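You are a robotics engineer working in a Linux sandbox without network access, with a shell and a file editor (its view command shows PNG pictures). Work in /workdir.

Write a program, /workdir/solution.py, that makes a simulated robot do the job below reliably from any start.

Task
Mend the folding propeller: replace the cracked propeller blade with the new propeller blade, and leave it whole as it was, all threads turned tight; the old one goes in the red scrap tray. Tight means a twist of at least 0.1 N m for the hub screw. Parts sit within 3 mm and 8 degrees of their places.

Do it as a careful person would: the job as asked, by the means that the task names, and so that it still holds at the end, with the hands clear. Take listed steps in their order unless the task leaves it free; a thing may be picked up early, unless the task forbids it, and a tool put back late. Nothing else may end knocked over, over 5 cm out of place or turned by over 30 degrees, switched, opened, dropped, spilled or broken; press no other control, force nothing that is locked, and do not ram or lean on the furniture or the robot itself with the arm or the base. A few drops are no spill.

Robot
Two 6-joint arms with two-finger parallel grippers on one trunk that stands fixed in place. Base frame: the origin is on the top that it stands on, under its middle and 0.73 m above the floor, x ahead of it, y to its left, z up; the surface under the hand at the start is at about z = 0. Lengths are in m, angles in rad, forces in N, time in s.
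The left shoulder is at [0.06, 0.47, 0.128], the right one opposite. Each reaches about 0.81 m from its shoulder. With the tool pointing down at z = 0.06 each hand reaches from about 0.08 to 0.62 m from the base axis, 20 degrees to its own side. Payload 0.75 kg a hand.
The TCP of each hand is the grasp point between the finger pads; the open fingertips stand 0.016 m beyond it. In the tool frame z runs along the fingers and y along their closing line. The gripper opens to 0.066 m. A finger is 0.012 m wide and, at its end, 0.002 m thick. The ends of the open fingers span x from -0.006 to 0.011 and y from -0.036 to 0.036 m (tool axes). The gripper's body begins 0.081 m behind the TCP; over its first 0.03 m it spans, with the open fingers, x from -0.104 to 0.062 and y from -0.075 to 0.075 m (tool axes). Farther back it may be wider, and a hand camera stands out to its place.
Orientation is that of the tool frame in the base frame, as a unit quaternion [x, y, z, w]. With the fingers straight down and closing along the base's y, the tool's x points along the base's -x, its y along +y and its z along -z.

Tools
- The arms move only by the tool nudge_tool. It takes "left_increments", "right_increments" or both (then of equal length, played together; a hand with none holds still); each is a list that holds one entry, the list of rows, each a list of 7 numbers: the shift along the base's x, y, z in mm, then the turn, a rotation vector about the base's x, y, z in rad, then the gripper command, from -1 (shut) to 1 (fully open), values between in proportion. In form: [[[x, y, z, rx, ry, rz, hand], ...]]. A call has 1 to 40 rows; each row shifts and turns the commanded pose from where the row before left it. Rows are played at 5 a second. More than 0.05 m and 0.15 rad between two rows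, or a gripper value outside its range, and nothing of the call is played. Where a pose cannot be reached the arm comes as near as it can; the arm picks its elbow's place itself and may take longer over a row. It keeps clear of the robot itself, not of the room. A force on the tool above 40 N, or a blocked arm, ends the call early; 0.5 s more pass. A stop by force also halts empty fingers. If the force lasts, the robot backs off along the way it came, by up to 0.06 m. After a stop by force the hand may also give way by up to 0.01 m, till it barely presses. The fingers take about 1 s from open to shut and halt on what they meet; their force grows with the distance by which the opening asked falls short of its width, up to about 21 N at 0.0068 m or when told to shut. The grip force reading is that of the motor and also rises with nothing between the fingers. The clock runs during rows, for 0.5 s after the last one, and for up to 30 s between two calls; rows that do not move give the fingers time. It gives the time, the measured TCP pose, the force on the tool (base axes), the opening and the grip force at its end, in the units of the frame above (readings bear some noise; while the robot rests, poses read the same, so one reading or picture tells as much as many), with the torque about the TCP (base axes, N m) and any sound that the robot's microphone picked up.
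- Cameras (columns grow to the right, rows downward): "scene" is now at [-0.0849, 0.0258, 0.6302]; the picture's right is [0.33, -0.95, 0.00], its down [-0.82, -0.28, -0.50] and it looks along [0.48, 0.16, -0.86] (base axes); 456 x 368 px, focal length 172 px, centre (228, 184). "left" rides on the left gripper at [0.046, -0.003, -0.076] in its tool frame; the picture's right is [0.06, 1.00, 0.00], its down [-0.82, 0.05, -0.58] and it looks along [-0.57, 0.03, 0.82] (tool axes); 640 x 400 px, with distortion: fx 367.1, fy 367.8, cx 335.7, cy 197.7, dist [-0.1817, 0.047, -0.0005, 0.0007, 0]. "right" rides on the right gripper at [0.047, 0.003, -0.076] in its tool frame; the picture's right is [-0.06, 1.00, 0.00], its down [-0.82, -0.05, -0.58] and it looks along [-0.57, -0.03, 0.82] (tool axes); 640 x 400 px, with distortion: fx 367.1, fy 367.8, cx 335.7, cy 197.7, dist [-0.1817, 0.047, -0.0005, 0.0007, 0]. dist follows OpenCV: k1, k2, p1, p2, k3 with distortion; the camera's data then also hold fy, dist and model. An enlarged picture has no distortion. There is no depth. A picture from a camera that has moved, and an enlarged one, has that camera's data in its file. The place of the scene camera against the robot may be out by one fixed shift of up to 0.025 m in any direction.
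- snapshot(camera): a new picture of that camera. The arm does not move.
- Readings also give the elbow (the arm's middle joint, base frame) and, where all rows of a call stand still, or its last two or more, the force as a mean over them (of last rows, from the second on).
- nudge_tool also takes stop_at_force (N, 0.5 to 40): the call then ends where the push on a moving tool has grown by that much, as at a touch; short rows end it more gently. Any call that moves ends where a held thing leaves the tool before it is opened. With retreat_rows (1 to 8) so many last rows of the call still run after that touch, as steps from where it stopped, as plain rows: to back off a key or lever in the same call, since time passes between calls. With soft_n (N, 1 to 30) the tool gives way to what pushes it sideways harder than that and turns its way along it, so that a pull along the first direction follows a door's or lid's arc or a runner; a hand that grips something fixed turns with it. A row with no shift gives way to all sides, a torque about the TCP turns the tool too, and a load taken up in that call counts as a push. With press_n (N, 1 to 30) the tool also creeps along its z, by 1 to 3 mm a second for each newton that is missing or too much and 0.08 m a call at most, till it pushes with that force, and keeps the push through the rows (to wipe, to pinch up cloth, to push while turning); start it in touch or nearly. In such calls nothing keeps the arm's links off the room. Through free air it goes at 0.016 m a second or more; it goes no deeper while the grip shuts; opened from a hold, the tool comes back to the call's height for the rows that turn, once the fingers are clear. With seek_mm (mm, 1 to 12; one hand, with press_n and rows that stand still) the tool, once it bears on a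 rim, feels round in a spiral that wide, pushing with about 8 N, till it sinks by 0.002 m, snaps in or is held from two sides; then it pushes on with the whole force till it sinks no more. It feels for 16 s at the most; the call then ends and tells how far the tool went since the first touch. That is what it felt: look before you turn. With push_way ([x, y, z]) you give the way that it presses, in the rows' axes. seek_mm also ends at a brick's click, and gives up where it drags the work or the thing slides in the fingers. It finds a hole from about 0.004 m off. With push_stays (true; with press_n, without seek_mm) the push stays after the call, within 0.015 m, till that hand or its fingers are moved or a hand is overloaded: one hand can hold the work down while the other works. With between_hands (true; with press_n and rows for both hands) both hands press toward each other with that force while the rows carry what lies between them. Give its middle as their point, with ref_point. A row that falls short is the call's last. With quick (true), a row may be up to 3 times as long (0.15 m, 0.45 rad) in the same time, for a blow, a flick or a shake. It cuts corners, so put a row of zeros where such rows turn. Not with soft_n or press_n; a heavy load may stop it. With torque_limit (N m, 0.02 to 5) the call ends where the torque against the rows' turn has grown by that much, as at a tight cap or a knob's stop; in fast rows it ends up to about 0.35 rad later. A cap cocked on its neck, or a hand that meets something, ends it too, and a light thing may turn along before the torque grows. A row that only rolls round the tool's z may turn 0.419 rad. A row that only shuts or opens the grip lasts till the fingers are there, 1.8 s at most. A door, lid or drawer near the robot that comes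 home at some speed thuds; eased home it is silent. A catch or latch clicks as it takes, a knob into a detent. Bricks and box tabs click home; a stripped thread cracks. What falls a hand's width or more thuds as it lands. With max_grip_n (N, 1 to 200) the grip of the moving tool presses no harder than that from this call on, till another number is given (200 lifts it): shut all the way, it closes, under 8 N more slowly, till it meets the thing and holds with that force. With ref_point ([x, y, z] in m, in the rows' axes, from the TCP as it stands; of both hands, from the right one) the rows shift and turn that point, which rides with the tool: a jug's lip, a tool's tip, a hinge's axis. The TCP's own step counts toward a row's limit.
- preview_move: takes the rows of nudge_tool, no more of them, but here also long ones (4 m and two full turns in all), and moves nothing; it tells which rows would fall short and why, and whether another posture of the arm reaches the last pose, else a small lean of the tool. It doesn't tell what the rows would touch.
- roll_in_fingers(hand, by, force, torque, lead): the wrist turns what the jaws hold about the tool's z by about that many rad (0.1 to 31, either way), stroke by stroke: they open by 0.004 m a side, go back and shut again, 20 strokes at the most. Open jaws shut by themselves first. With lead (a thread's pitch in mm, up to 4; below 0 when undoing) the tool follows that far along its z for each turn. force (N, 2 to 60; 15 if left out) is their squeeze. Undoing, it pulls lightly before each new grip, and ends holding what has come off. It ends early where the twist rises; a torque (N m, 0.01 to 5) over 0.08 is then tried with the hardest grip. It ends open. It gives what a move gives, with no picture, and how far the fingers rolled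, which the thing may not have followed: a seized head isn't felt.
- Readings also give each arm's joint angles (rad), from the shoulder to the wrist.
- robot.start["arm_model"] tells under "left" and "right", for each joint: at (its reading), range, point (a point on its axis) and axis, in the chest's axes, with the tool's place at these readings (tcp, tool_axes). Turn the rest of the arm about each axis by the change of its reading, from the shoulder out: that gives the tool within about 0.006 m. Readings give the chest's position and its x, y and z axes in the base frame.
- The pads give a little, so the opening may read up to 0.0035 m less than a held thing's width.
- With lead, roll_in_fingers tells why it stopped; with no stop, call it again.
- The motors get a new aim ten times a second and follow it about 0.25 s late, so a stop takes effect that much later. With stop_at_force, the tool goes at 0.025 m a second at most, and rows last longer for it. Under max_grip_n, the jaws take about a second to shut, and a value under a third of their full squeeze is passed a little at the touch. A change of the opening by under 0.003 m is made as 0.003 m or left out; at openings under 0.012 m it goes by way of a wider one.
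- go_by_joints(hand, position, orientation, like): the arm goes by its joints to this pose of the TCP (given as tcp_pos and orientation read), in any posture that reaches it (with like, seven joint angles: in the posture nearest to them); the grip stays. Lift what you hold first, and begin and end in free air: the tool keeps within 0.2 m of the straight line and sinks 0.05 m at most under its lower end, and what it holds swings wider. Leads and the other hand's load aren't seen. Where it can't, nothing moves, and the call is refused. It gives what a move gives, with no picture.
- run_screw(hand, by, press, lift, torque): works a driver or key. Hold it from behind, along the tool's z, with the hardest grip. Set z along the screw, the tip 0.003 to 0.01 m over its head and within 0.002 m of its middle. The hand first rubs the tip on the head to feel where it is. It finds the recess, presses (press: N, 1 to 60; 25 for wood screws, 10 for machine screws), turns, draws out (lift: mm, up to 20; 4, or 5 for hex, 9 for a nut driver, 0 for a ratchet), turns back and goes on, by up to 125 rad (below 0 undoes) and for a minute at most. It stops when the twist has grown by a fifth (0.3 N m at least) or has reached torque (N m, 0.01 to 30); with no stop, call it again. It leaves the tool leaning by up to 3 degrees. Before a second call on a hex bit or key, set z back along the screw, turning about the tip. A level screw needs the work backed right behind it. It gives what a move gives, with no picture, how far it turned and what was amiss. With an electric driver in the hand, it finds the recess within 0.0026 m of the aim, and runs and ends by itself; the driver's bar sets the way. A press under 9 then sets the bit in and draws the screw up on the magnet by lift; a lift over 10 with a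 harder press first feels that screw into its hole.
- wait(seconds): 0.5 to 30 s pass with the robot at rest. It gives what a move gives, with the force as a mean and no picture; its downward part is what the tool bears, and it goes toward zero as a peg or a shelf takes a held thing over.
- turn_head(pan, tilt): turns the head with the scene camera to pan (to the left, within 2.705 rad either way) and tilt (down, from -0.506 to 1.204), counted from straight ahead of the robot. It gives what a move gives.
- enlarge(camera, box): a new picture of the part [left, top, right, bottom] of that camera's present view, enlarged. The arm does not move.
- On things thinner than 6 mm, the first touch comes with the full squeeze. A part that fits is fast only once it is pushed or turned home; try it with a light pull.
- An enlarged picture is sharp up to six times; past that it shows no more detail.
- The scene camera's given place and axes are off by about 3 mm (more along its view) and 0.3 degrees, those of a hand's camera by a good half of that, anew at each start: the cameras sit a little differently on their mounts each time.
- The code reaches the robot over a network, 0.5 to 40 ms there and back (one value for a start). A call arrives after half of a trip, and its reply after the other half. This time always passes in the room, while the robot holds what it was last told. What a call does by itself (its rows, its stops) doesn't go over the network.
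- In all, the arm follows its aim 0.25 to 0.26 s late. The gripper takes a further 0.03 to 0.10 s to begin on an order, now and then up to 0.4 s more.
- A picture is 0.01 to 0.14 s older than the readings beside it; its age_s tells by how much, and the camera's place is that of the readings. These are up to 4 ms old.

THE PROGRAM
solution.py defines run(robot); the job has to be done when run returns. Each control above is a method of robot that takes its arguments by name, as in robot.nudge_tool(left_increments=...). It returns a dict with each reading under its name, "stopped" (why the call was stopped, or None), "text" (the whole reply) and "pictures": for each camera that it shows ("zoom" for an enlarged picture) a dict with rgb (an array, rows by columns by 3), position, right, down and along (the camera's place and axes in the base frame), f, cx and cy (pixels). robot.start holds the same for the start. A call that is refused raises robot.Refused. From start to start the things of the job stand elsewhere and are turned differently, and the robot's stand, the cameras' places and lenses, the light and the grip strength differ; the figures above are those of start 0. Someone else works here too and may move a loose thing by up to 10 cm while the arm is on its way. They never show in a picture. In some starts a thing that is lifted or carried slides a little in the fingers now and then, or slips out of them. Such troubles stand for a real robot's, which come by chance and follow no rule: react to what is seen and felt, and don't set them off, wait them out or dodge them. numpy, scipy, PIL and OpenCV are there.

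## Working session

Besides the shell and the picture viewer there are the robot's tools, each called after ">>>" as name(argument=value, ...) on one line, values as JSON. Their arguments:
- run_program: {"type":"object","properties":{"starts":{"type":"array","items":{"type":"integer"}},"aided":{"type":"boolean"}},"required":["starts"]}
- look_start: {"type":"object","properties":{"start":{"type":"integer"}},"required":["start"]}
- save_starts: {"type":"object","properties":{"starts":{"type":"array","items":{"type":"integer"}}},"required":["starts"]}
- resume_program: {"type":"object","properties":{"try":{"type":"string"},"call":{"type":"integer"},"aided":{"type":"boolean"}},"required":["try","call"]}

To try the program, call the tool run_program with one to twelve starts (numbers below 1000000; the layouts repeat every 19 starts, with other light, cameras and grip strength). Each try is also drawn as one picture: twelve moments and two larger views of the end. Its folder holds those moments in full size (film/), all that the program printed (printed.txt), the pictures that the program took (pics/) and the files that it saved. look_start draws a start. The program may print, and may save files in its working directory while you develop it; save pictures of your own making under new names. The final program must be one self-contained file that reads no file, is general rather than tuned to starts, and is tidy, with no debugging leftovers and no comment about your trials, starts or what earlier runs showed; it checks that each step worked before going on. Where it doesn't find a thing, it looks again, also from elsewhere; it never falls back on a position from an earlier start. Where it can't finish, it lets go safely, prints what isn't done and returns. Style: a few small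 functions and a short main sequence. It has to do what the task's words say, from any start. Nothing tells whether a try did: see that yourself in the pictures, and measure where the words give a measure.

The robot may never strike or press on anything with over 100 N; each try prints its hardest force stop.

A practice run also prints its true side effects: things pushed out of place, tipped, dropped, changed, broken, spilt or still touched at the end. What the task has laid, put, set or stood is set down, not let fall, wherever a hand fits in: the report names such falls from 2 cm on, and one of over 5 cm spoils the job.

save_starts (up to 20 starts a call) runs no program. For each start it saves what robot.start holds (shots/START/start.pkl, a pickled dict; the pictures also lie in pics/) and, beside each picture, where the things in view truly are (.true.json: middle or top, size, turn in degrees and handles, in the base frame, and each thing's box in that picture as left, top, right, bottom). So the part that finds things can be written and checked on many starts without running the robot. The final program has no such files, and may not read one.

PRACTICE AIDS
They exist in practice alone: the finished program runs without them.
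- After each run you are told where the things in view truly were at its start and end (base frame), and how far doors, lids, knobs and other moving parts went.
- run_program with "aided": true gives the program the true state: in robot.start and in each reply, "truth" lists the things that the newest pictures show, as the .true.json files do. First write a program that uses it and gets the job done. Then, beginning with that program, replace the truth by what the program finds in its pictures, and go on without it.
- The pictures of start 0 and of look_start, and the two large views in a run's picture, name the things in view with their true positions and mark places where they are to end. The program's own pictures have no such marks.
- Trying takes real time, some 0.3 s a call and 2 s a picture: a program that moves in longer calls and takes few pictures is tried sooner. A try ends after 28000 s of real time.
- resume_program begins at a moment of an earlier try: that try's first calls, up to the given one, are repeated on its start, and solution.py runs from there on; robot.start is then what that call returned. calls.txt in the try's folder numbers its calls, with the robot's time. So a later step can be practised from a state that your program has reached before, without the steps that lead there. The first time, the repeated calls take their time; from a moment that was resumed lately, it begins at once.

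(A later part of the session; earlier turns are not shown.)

```bash
cd /workdir; ls; ls runs | tail -12
```

```text
core.py
core_v1.py
core_v3.py
core_v4.py
core_v5.py
core_v6.py
core_v7.py
dev.py
drv.py
e.py
e_drop.py
e_drv.py
e_fing.py
e_full.py
e_plate.py
fin
job.py
job_v1.py
job_v2.py
job_v3.py
job_v4.py
job_v5.py
job_v6.py
job_v7.py
layouts.pkl
lg
lib0.py
lib1.py
lib2.py
mk
models.py
models_v3.py
models_v4.py
models_v5.py
models_v6.py
models_v7.py
pics
runs
shots
solution.py
start0
t1.py
t2.py
t3.py
tools
102_start24
102_start27
102_start29
102_start32
103_start20
103_start22
103_start24
103_start27
103_start29
103_start32
103_start35
103_start37
```

```bash
cd /workdir; cat core.py
```

```text
"""Mend the folding propeller.  Lengths are in mm, angles in rad, poses are 4 x 4 matrices."""
from copy import copy
from functools import cached_property, lru_cache
from itertools import islice, product
from types import SimpleNamespace

import cv2
import numpy as np
from numpy.linalg import inv, norm, solve
from scipy.linalg import block_diag
from scipy.ndimage import map_coordinates, maximum_filter1d
from scipy.spatial.transform import Rotation


class Failure(Exception):
    """A step did not work and cannot be retried."""


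class Mishap(Failure):
    """A step did not work, but may when tried again."""


# ---------------------------------------------------------------- geometry

def pose(place=(0, 0, 0), turn=(0, 0, 0)):
    T = np.eye(4)
    T[:3, :3] = Rotation.from_rotvec(turn).as_matrix()
    T[:3, 3] = place
    return T


def frame(place, axes):
    return pose(place, Rotation.from_matrix(np.transpose(axes)).as_rotvec())


def flat(x, y, z=0, yaw=0):
    return pose((x, y, z), (0, 0, yaw))


def down(x, y, z, yaw=0, pitch=0):
    """A tool pose with the fingers down; the camera looks along the yaw."""
    return flat(x, y, z, yaw) @ pose(turn=(0, np.pi + pitch, 0))


def above(T, height):
    return flat(0, 0, height) @ T


def apply(T, points):
    return np.asarray(points, float) @ T[:3, :3].T + T[:3, 3]


def minus(A, B):
    """The shift and the turn, in base axes, that take B to A."""
    return np.r_[A[:3, 3] - B[:3, 3], Rotation.from_matrix(A[:3, :3] @ B[:3, :3].T).as_rotvec()]


def plus(T, step):
    moved = pose(turn=step[3:]) @ T
    moved[:3, 3] = T[:3, 3] + step[:3]
    return moved


def yaw_of(T):
    return np.arctan2(T[1, 0], T[0, 0])


def wrap(angle):
    return (angle + np.pi) % (2 * np.pi) - np.pi


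def adjoint(T):
    """Turns small motions in T's own axes into twists about the base origin."""
    R = T[:3, :3]
    return np.block([[R, np.cross(T[:3, 3], R.T).T], [np.zeros((3, 3)), R]])


def lathe(profile, x=0, y=0, n=48):
    angle = np.arange(n) * 2 * np.pi / n
    return np.vstack([np.c_[x + r * np.cos(angle), y + r * np.sin(angle), np.full(n, z)] for r, z in profile])


def grid(xs, ys, zs):
    return np.array([(x, y, z) for x in xs for y in ys for z in zs], float)


# ---------------------------------------------------------------- what is known of poses

class Belief:
    """One Kalman filter over the errors of the arms, the cameras and the things."""

    def __init__(self):
        self.cov = np.zeros((0, 0))
        self.members = []

    def enrol(self, member, sigma):
        member.slot = np.arange(len(sigma)) + len(self.cov)
        self.cov = block_diag(self.cov, np.diag(np.square(sigma)))
        self.members.append(member)

    def fade(self, slot, keep, sigma):
        self.cov[slot] *= keep
        self.cov[:, slot] *= keep
        self.cov[slot, slot] += np.square(sigma)

    def correct(self, step):
        for member in self.members:
            member.correct(step[member.slot])


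class Body:
    """A rigid thing whose uncertain pose rides on a parent: the table, an arm or another body."""

    def __init__(self, belief, name='', outlines=(), marks=(), seat=None, grips=(), rests=(pose(),), hints=()):
        self.belief, self.name, self.outlines, self.marks, self.hints = belief, name, outlines, marks, hints
        self.seat, self.grips, self.rests = seat, grips, rests
        self.grip, self.parent, self.local, self.found, self.fallen = None, None, pose(), False, False
        belief.enrol(self, np.zeros(6))

    def put(self, local, sigma, parent=None):
        self.parent, self.local, self.found = parent, local, True
        self.belief.fade(self.slot, 0, sigma)

    def correct(self, step):
        self.local = self.local @ pose(step[:3], step[3:])

    @property
    def pose(self):
        return self.parent.pose @ self.local if self.parent else self.local

    def twists(self):
        G = self.parent.twists() if self.parent else np.zeros((6, len(self.belief.cov)))
        G[:, self.slot] = adjoint(self.pose)
        return G


def lying(shift, turn):
    """The uncertainty of a thing that rests on a level surface."""
    return shift, shift, .3, .002, .002, turn


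# ---------------------------------------------------------------- pictures

MAT_COLOUR = np.array([.285, .385, .33])
EDGE_CHANNELS = dict(light=(1, 1, 1), dark=(-1, -1, -1), any=(1, 1, 1), orange=(.7, 0, -4),
                     red=(2, -2, 0), blue=(0, -4, 4), not_blue=(0, 4, -4), solid=(5, -6, 1), slate=(8, -4, -4))


def white_balance(rgb):
    """Channel gains that give the green mat its usual colour."""
    pixels = rgb.reshape(-1, 3) + 1.
    mat = np.median(pixels[(pixels[:, 1] > 1.12 * pixels[:, 0]) & (pixels[:, 1] > pixels[:, 2])], axis=0)
    return MAT_COLOUR * mat.sum() / mat


class View:
    """A picture and the camera body that took it."""

    def __init__(self, picture, eye, gains):
        self.eye, self.dist = eye, picture.get('dist')
        self.focal = np.array([picture['f'], picture.get('fy', picture['f'])])
        self.centre = np.array([picture['cx'], picture['cy']]) - .5
        self.image = cv2.GaussianBlur((picture['rgb'] * gains).astype(np.float32), (0, 0), .7)
        self.size = np.array(self.image.shape[1::-1])
        self.clear = np.zeros(self.image.shape[:2], np.uint8)
        self.clear[2:-2, 2:-2] = 1

    def without(self, hulls):
        """The same view with the parts behind these hulls left out."""
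        view = copy(self)
        view.clear = self.clear.copy()
        for hull in hulls:
            cv2.fillPoly(view.clear, [self.pixels(self.rim(hull)[0], 1.3).astype(np.int32)], 0)
        return view

    def frozen(self):
        """The same view, which stays valid after the camera has moved."""
        view = copy(self)
        view.eye = SimpleNamespace(pose=self.eye.pose)
        return view

    def pixels(self, P, limit=2.):
        """Pixels of points that are given in the camera's axes."""
        x = P[..., :2] / np.maximum(P[..., 2:], 1)
        if self.dist is not None:
            k1, k2, p1, p2, _ = self.dist
            a, b = x[..., :1], x[..., 1:]
            r2 = np.minimum(a * a + b * b, limit ** 2)
            skew = np.concatenate([2 * p1 * a * b + p2 * (r2 + 2 * a * a), p1 * (r2 + 2 * b * b) + 2 * p2 * a * b], -1)
            x = x * (1 + k1 * r2 + k2 * r2 * r2) + skew
        return x * self.focal + self.centre

    def project(self, points):
        return self.pixels(apply(inv(self.eye.pose), points))

    def shows(self, u):
        return map_coordinates(self.clear, [u[..., 1], u[..., 0]], order=0) > 0

    def rim(self, hull, step=5):
        """Points along the silhouette of a convex hull, and its tangents, in the camera's axes."""
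        P = apply(inv(self.eye.pose), hull)
        P[:, 2] = np.maximum(P[:, 2], 5)
        u = (P[:, :2] / P[:, 2:] * self.focal).astype(np.float32)
        ring = cv2.convexHull(u, returnPoints=False).ravel()
        length = norm(u[np.roll(ring, -1)] - u[ring], axis=1) + 1e-6
        ends = np.cumsum(length)
        count = int(np.clip(ends[-1] / step, 12, 400))
        along = (np.arange(count) + .5) * ends[-1] / count
        i = np.searchsorted(ends, along)
        A, B, w = P[ring[i]], P[np.roll(ring, -1)[i]], ((ends[i] - along) / length[i])[:, None]
        w = w / A[:, 2:] / (w / A[:, 2:] + (1 - w) / B[:, 2:])
        return A * w + B * (1 - w), B - A

    def outline(self, hull):
        """The visible silhouette: its points in space, their pixels and their outward normals."""
        P, tangent = self.rim(hull)
        u = self.pixels(P)
        t = self.pixels(P + 1e-4 * tangent) - u
        t /= norm(t, axis=1, keepdims=True) + 1e-12
        seen = self.shows(u)
        return apply(self.eye.pose, P[seen]), u[seen], np.c_[t[:, 1], -t[:, 0]][seen]

    @cached_property
    def channels(self):
        level = cv2.blur(self.image.sum(2), (41, 41)) + 60
        return {name: self.image @ np.float32(mix) / level for name, mix in EDGE_CHANNELS.items()}

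    @cached_property
    def colours(self):
        """How much each pixel looks like each colour, from 0 to 1."""
        level = self.image.sum(2)
        r, g, b = np.moveaxis(self.image, 2, 0) / (level + 15)
        mat = np.clip(np.minimum((g - r - .03) / .04, (g - b) / .025), .01, 1)
        slate = np.clip((.06 - np.hypot(g - r, b - g - .01)) / .025, 0, 1)
        grey = np.clip((.07 - np.abs(r - g)) / .03, 0, 1)
        orange = np.minimum((r - g - .06) / .08, (g - b - .04) / .05)
        blue = (b - g - .02) / .04
        beige = np.minimum((r - b - .005) / .03, (.16 - r + b) / .06)
        tone = level * cv2.blur(mat, (101, 101)) / cv2.blur(level * mat + .01, (101, 101))
        mid_tone = np.clip(np.minimum((tone - .42) / .1, (1.4 - tone) / .2), 0, 1)
        raw = dict(mat=mat, slate=slate, mid_tone=mid_tone, not_slate=1 - slate * (1 + mid_tone) / 2,
                   orange=orange, not_orange=1 - orange, red=np.minimum((r - g - .12) / .1, (.13 - g + b) / .05),
                   blue=blue, grey=grey, white=np.minimum((tone - 1.05) / .15, grey),
                   ground=np.maximum(np.maximum(mat, blue), .6 * grey),
                   rather_warm=np.maximum((r - b - .07) / .06, .6), rather_pale=np.maximum(beige, .6))
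        return {name: np.float32(np.clip(value, 0, 1)) for name, value in raw.items()}

    def circles(self, centres, radii, n):
        """The log of the brightness at n points of level circles round each centre."""
        u = self.project(np.reshape(centres, (-1, 1, 3)) + lathe([(r, 0) for r in radii], n=n))
        level = map_coordinates(self.image.sum(2), [u[..., 1], u[..., 0]], order=1, mode='nearest')
        return np.log(level + 30).reshape(-1, len(radii), n)

    def edges(self, channel, u, normal, reach):
        """The strongest fitting edge along each normal, and whether there is one."""
        s = np.arange(-reach - 1, reach + 1.01, .5)
        line = u[:, None] + s[:, None] * normal[:, None]
        profile = map_coordinates(self.channels[channel], [line[..., 1], line[..., 0]], order=1, mode='nearest')
        drop, s = (profile[:, :-4] - profile[:, 4:]) * self.shows(line[:, 2:-2]), s[2:-2]
        if channel == 'any':
            drop = np.abs(drop)
        k = np.clip((drop * (1 - .4 * (s / reach) ** 2)).argmax(1), 1, len(s) - 2)
        a, b, c = (drop[np.arange(len(u)), k + i] for i in (-1, 0, 1))
        offset = s[k] + .5 * np.clip(.5 * (a - c) / np.minimum(a - 2 * b + c, -1e-9), -1, 1)
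        return offset, (b > .04) & (np.abs(s[k]) < reach - .6)

    def best_shift(self, outlines, radius):
        """The shift in pixels at which the outlines lie best on the picture's edges."""
        step = max(1, radius // 30)
        shifts = np.arange(-radius, radius + 1, step)
        score = np.zeros((len(shifts), len(shifts)))
        for channel in {channel for _, channel in outlines}:
            slope = np.array(np.gradient(cv2.GaussianBlur(self.channels[channel], (0, 0), .7 * step + .3)))
            slope *= self.clear / (norm(slope, axis=0) + .02 / step)
            gy, gx = np.pad(slope, ((0, 0), (radius, radius), (radius, radius)))
            for hull in (hull for hull, name in outlines if name == channel):
                _, u, normal = self.outline(hull)
                for (x, y), (nx, ny) in zip(np.round(u).astype(int), normal):
                    window = np.s_[y:y + 2 * radius + 1:step, x:x + 2 * radius + 1:step]
                    drop = -gx[window] * nx - gy[window] * ny
                    score += (drop if channel == 'any' else np.maximum(drop, 0)) ** 4
        row, column = np.unravel_index(score.argmax(), score.shape)
        return np.array([shifts[column], shifts[row]])


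def placed(body, outlines):
    return [(apply(body.pose, hull), channel) for hull, channel in outlines]


def pixel_slopes(view, points):
    """How the pixels of points move with a twist about the base origin: n x 2 x 6."""
    u = view.project(points)
    slope = np.stack([(view.project(points + 1e-3 * axis) - u) / 1e-3 for axis in np.eye(3)], -1)
    return np.concatenate([slope, np.cross(points[:, None], slope)], -1)


def fit(view, body, outlines=None, least=.4):
    """Corrects the belief so that the body's outlines match the picture; tells whether they do."""
    belief, outlines = body.belief, outlines or body.outlines
    total, share = np.zeros(len(belief.cov)), 0
    middle = apply(body.pose, [np.vstack([hull for hull, _ in outlines]).mean(0)])
    slope = pixel_slopes(view, middle)[0] @ (body.twists() - view.eye.twists())
    radius = int(min(3 * np.sqrt(np.diag(slope @ belief.cov @ slope.T).max()) + 4, 110))
    shift = view.best_shift(placed(body, outlines), radius)
    pixel = max(.6, .25 * view.focal[0] / norm(middle - view.eye.pose[:3, 3]))
    for reach in [r for r in (20, 14, 9) if r < radius / 3] + [max(r, 2 + pixel) for r in (6, 4, 3, 2.5)]:
        found, count = [], 0
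        for hull, channel in placed(body, outlines):
            points, u, normal = view.outline(hull)
            offset, good = view.edges(channel, u + shift, normal, reach)
            found.append(np.c_[points, normal, offset + normal @ shift][good])
            count += len(u)
        found = np.vstack(found)
        if len(found) < 8:
            share = 0
            break
        A = np.einsum('ni,nij->nj', found[:, 3:5], pixel_slopes(view, found[:, :3]))
        G = body.twists() - view.eye.twists()
        spread, wanted = G @ belief.cov @ G.T, found[:, 5] + A @ G @ total
        miss, shift = found[:, 5] - found[:, 3:5] @ shift, np.zeros(2)
        for scale in np.geomspace(reach, max(reach / 6, .6, pixel / 2), 8):
            weight = (1 + (miss / scale) ** 2) ** -2 / pixel ** 2 * min(.5, 30 / len(found))
            info = A.T @ (A * weight[:, None])
            gain = belief.cov @ G.T @ inv(np.eye(6) + info @ spread)
            step = gain @ A.T @ (weight * wanted)
            miss = wanted - A @ G @ step
        belief.correct(step - total)
        total, share = step, np.sum(np.abs(miss) < .4 + pixel) / count
    if share >= least:
        belief.cov -= gain @ info @ G @ belief.cov
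        belief.cov = (belief.cov + belief.cov.T) / 2
    else:
        belief.correct(-total)
    return share >= least


def chart(views, xs, ys, z):
    """A function that maps a colour on a level plane, as the mean of the views; what none shows counts as half."""
    plane = np.dstack([*np.meshgrid(xs, ys, indexing='ij'), np.full((len(xs), len(ys)), z)])
    pixels = [view.project(plane).astype(np.float32) for view in views]
    seen = [cv2.remap(view.clear, u, None, cv2.INTER_NEAREST) for view, u in zip(views, pixels)]

    @lru_cache(None)
    def colour_map(colour):
        total = sum(cv2.remap(view.colours[colour], u, None, cv2.INTER_LINEAR) * shown for view, u, shown in zip(views, pixels, seen))
        return (total + .005) / (sum(seen) + np.float32(.01))
    return colour_map


def find(views, marks, centre, radius, yaws=np.arange(-np.pi, np.pi, .035), rests=(pose(),), cell=2):
    """Searches a square for a thing's colour marks, in each way that it may rest; gives the best pose and its score."""
    margin = int(max(norm(points, axis=1).max() for points, _ in marks) / cell) + 1
    side = 2 * int(radius / cell) + 1
    offsets = (np.arange(side + 2 * margin) - margin - side // 2) * cell
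    xs, ys = centre[0] + offsets, centre[1] + offsets
    level = lru_cache(None)(lambda k: chart(views, xs, ys, k * cell))
    best, best_score = pose(), 0
    for rest, yaw in product(rests, yaws):
        T, score = flat(0, 0, 0, yaw) @ rest, 1
        for points, colour in marks:
            cells = np.round(apply(T, points) / cell).astype(int) + (margin, margin, 0)
            score = score * sum(level(k)(colour)[i:i + side, j:j + side] for i, j, k in cells) / len(cells)
        i, j = np.unravel_index(score.argmax(), score.shape)
        if score[i, j] > best_score:
            best, best_score = flat(xs[i + margin], ys[j + margin]) @ T, score[i, j]
    return best, best_score


def camera_pose(picture):
    return frame(1000 * np.array(picture['position']), [picture[k] for k in ('right', 'down', 'along')])


def zoom_box(view, point, width):
    """The part of a full view that spans so many mm around a point."""
    half = width / 2 * view.focal[0] / norm(point - view.eye.pose[:3, 3]) * view.size / view.size[0]
    half = half * np.clip(half[0], view.size[0] / 12, view.size[0] / 2) / half[0]
    middle = np.clip(view.project(point), half, view.size - half)
    return [int(a) for a in np.r_[middle - half, middle + half]]


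class Head:
    """The scene camera."""

    def __init__(self, robot, belief):
        self.robot, self.eye = robot, Body(belief)
        robot.turn_head(pan=0, tilt=.95)
        picture = self.robot.snapshot(camera='scene')['pictures']['scene']
        self.eye.put(camera_pose(picture), (14, 14, 14, .006, .006, .006))
        self.gains = white_balance(picture['rgb'])
        self.wide = View(picture, self.eye, self.gains)

    def look(self, point, width):
        picture = self.robot.enlarge(camera='scene', box=zoom_box(self.wide, point, width))['pictures']['zoom']
        return View(picture, self.eye, self.gains)


# ---------------------------------------------------------------- arms

JOINTS = [0, 1, 3, 4, 5, 6]
SAG, FRICTION_BAND = np.array([[0, -10, -8, 0, 2, 0], [1.8, 12, 9, 2.6, 3, 2]]) / 1000
JITTER = np.array([.7, 1.5, 1.5, 1, 1, 1]) / 1000
OFFSET_SIGMA = np.array([.035, .025, .025, .04, .05, .04])
FLEX_SIGMA = np.array([2, 3, 3, 4, 5, 4]) / 1000
FULL_OPEN = 66
JOINT_MARGIN = np.array([.02, .1, .2, .1, .08, .05])
STRAIGHT_ELBOW, STRAIGHT_WRIST, WRIST = .45, .25, np.array([0, 0, -200, 1])


def finger(gap, side, length, margin=0):
    """The hull of one finger, in the tool's axes, from its tip back by so many mm."""
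    return np.vstack([grid((-1.3 - .3 * back - margin, 9 + .185 * back + margin),
                           side * (gap / 2 + np.array([.07 * back - margin, 1.6 + .4 * back + margin])),
                           [16 - back]) for back in (0, length)])


class Arm:
    """One arm.  q is what the motors read and offset what lies between q and the links.

    A joint rests where its aim is q + sag, and moves once the aim is a friction band beyond that.
    """

    def __init__(self, robot, belief, side):
        self.robot, self.belief, self.side = robot, belief, side
        model, chest = robot.start['arm_model'][side], np.array(robot.start['chest position'])
        self.zero, self.limits = np.array(model['at'])[JOINTS], np.array(model['range'])[JOINTS]
        self.pivots = 1000 * (np.array(model['point'])[JOINTS] + chest)
        self.axes = np.array([axis / norm(axis) for axis in np.array(model['axis'])[JOINTS]])
        self.tool = frame(1000 * (model['tcp'] + chest), model['tool_axes'])
        self.error, self.sag, self.band, self.opening, self.heard = np.zeros(12), SAG, FRICTION_BAND, FULL_OPEN, ''
        belief.enrol(self, np.r_[OFFSET_SIGMA, FLEX_SIGMA])
        self.take(robot.start)
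        self.aim, self.q_seen, self.lost = self.q + self.sag, self.q, True
        picture = robot.start['pictures'][side]
        self.eye, self.gains = Body(belief), white_balance(picture['rgb'])
        self.eye.put(inv(self.pose) @ camera_pose(picture), np.zeros(6), self)
        self.wide = View(picture, self.eye, self.gains)
        self.limits[2, 0], self.limits[4, 0] = STRAIGHT_ELBOW, STRAIGHT_WRIST
        self.limit_swing()

    def limit_swing(self):
        """Finds how far the shoulder may swing toward the trunk."""
        free, blocked = self.q[0], 2.
        for _ in range(8):
            swing = (free + blocked) / 2
            rows = self.rows([np.r_[angle, self.q[1:]] for angle in np.linspace(self.q[0], swing, 6)], [FULL_OPEN] * 6)
            if 'every row is in reach' in self.robot.preview_move(**{self.side + '_increments': [rows]}):
                free = swing
            else:
                blocked = swing
        self.limits[0, 1] = free

    def forward(self, q):
        """The tool pose at these joint angles, and each joint's twist."""
        T, twists = np.eye(4), []
        for pivot, axis, angle in zip(self.pivots, self.axes, q - self.zero):
            way = T[:3, :3] @ axis
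            twists.append(np.r_[np.cross(apply(T, pivot), way), way])
            T = T @ pose(pivot, axis * angle) @ pose(-pivot)
        return T @ self.tool, np.transpose(twists)

    def jacobian(self, q, point=(0, 0, 0)):
        T, J = self.forward(q)
        T = T @ pose(point)
        return T, np.vstack([J[:3] + np.cross(J[3:].T, T[:3, 3]).T, J[3:]])

    def inverse(self, T, q):
        scale = np.repeat([.001, 1], 3)
        for _ in range(40):
            now, J = self.jacobian(q)
            miss, J = minus(T, now) * scale, J * scale[:, None]
            if norm(miss) < 1e-6:
                break
            step = solve(J.T @ J + 1e-5 * np.eye(6), J.T @ miss)
            q = q + step / max(1, np.abs(step).max() / .3)
        return q

    def correct(self, step):
        self.error = self.error + step

    @property
    def offset(self):
        return self.error[:6] + self.error[6:]

    @property
    def pose(self):
        return self.forward(self.q + self.offset)[0]

    def twists(self):
        G = np.zeros((6, len(self.belief.cov)))
        G[:, self.slot] = np.tile(self.forward(self.q + self.offset)[1], 2)
        return G

    def take(self, reply):
        self.reply, self.q = reply, np.array(reply[self.side + '_joint angles'])[JOINTS]
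        self.gap, self.heard = 1000 * reply[self.side + '_finger_gap'], self.heard + str(reply.get('heard') or '')
        return reply

    def look(self, point=None, width=None, past_fingers=True):
        """A picture of the hand's camera, enlarged round a point if one is given."""
        self.take(self.robot.wait(seconds=.5))
        if point is None:
            picture = self.robot.snapshot(camera=self.side)['pictures'][self.side]
        else:
            picture = self.robot.enlarge(camera=self.side, box=zoom_box(self.wide, point, width))['pictures']['zoom']
        keep = np.exp(-norm((self.q - self.q_seen) * [1, 1, 1, 1, 1, .3]) / .5 - .02)
        self.belief.fade(self.slot[6:], keep, FLEX_SIGMA * np.sqrt(1 - keep ** 2))
        self.error[6:] *= keep
        self.q_seen = self.q
        fingers = [apply(self.pose, finger(self.gap, side, 72, .7)) for side in (-1, 1) if past_fingers]
        return View(picture, self.eye, self.gains).without(fingers)

    def rows(self, aims, openings):
        poses = [self.forward(aim)[0] for aim in [self.aim, *aims]]
        return [[*map(float, minus(B, A)), float(np.clip(2 * opening / FULL_OPEN - 1, -1, 1))]
                for A, B, opening in zip(poses, poses[1:], openings)]

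    def send(self, aims, openings=None, **options):
        """Plays a list of joint aims; gives the reason of an early stop, if any."""
        openings = openings or [self.opening] * len(aims)
        for i in range(0, len(aims), 40):
            rows = self.rows(aims[i:i + 40], openings[i:i + 40])
            reply = self.take(self.robot.nudge_tool(**{self.side + '_increments': [rows]}, **options))
            stop = reply['stopped'] or next((key for key in reply if 'out of reach' in key), None)
            self.aim, self.opening = aims[i:i + 40][-1], openings[i:i + 40][-1]
            if stop:
                self.aim, self.lost = self.q + self.sag, True
                return stop
        return None

    def sync(self):
        """Sets the aim by the joints, in free air, after which it is known exactly."""
        self.aim, self.lost = self.q + self.sag, False
        T = self.forward(self.aim)[0]
        self.take(self.robot.go_by_joints(hand=self.side, position=list(T[:3, 3] / 1000),
                                          orientation=list(Rotation.from_matrix(T[:3, :3]).as_quat()),
                                          like=list(np.insert(self.aim, 2, 0))))

    def solve(self, T, q):
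        return self.inverse(T, q + self.offset) - self.offset

    def plan(self, *path, margin=1.):
        """The joint angles at the end of a path of poses, or None where it is not in easy reach."""
        q, room = self.solve(path[0], np.array([.9, .2, 1.4, 0, 1.4, 0])), margin * JOINT_MARGIN
        q[5] = wrap(q[5])
        for T in path:
            q = self.solve(T, q)
            within = np.all((q > self.limits[:, 0] + room) & (q < self.limits[:, 1] - room))
            if not within or norm(minus(T, self.forward(q + self.offset)[0])) > .01:
                return None
        return q

    def may_reach(self, poses):
        """A quick first check of many poses, by the place of the wrist."""
        x, y, z = ((poses @ WRIST)[:, :3] - self.pivots[1]).T
        swing = np.arctan2(y, x) * self.axes[0, 2] - self.offset[0]
        distance = norm([x, y, z], axis=0)
        return (swing < self.limits[0, 1] - JOINT_MARGIN[0]) & (distance > 230) & (distance < 580)

    def play(self, qs, free=True):
        """Runs through joint angles and rests at the last; moves in free air teach the sag and the friction."""
        start, way, aims = self.q, np.zeros(6), []
        for before, q in zip([start, *qs], qs):
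            way = np.clip(way + (q - before) / .0006, -1, 1)
            aims.append(q + self.sag + way * self.band)
        jump = minus(self.forward(aims[0])[0], self.forward(self.aim)[0])
        lead_in = np.linspace(self.aim, aims[0], 2 * int(max(norm(jump[:3]) / 45, norm(jump[3:]) / .14)) + 2)[1:-1]
        stop = self.send([*lead_in, *aims, aims[-1], qs[-1] + self.sag])
        if free and not self.lost:
            miss = np.clip(qs[-1] - self.q, -.015, .015) * (np.abs(way) == 1) * [.4, .8, .8, .4, .4, .4]
            local = np.exp(-norm((self.q - start)[:3]) / .2) / 2
            self.sag = self.sag + miss * (1 - local)
            self.band = np.clip(self.band + miss * way * local, .3 * FRICTION_BAND, 2 * FRICTION_BAND)
        return stop

    def line(self, T, step):
        A, qs = self.pose, [self.q]
        way = minus(T, A)
        count = int(np.ceil(max(norm(way[:3]) / step, norm(way[3:]) / .1, 1)))
        for share in np.arange(1, count + 1) / count:
            qs.append(self.solve(plus(A, way * share), qs[-1]))
        return qs[1:]

    def go(self, T, step=25):
        return self.play(self.line(T, step))

    def press(self, T, step=2):
        """Goes toward a pose that may lie beyond what the hand touches: each mm beyond makes about 0.75 N."""
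        return self.play(self.line(T, step), free=False)

    def wiggle(self, size=3):
        """Circles the aim, which frees the joints from their friction and lets a part slide off a chamfer."""
        T = self.pose
        steps = [self.solve(flat(size * np.cos(a), size * np.sin(a)) @ T, self.q) - self.q for a in np.arange(8) * np.pi / 2]
        self.send([self.aim + step + np.sign(step) * self.band * .7 for step in steps] + [self.aim])

    def swing(self, T, step=30):
        """Goes to a pose in free air, at an even height and within the joints' limits."""
        q, height = self.plan(T, margin=.3), self.pose[2, 3]
        if q is None:
            raise Failure(f'the {self.side} arm cannot reach {T[:3, 3].round()}')
        poses = [self.forward(between)[0] for between in np.linspace(self.q, q, 9)]
        ways = np.array([minus(B, A) for A, B in zip(poses, poses[1:])])
        count = int(8 * max(norm(ways[:, :3], axis=1).max() / step, norm(ways[:, 3:], axis=1).max() / .11)) + 1
        qs = []
        for between, z in zip(np.linspace(self.q, q, count + 1), np.linspace(height, T[2, 3], count + 1)):
            there = self.forward(between + self.offset)[0]
            qs.append(self.solve(above(there, max(z - there[2, 3], 0)), between))
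        stop = self.play(qs[1:])
        if stop or np.abs(self.q - q).max() > .06:
            raise Mishap(f'the {self.side} arm was held up on its way: {stop}')

    def trim(self, T, slack=1., point=(0, 0, 0), tries=3):
        """Closes in on a pose, each time with the few joints that do so best; tells whether it got there."""
        weight = 1 / (slack * np.array([.4, .4, 1.3, .015, .015, .007]))
        subsets = [[j for j in range(6) if bits >> j & 1] for bits in range(1, 64)]
        for attempt in range(tries + 1):
            now, J = self.jacobian(self.q + self.offset, point)
            miss, J = minus(T @ pose(point), now) * weight, J * weight[:, None]
            if norm(miss) < 1.3 or attempt == tries or norm(miss[:3] / weight[:3]) > 15:
                return norm(miss) < 3
            options = []
            for use in subsets:
                step = np.zeros(6)
                step[use] = solve(J[:, use].T @ J[:, use] + np.eye(len(use)) / .03 ** 2, J[:, use].T @ miss)
                cost = norm(miss - J @ step) ** 2 + norm(step / .03) ** 2 + norm((J * JITTER)[:, use]) ** 2
                options.append((cost, tuple(step)))
            self.play([self.q + min(options)[1]])

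    def roll(self, *moves, rate=.14, **options):
        """Turns the last joint alone through pairs of angle and opening."""
        aims, openings = [self.aim], []
        for angle, opening in moves:
            count = max(1, int(np.ceil(abs(angle) / rate)))
            aims += [aims[-1] + np.eye(6)[5] * angle * i / count for i in range(1, count + 1)]
            openings += [opening] * count
        return self.send(aims[1:], openings, **options)

    def jaws(self, opening, **options):
        self.send([self.aim], [opening], **options)
        return self.gap
```

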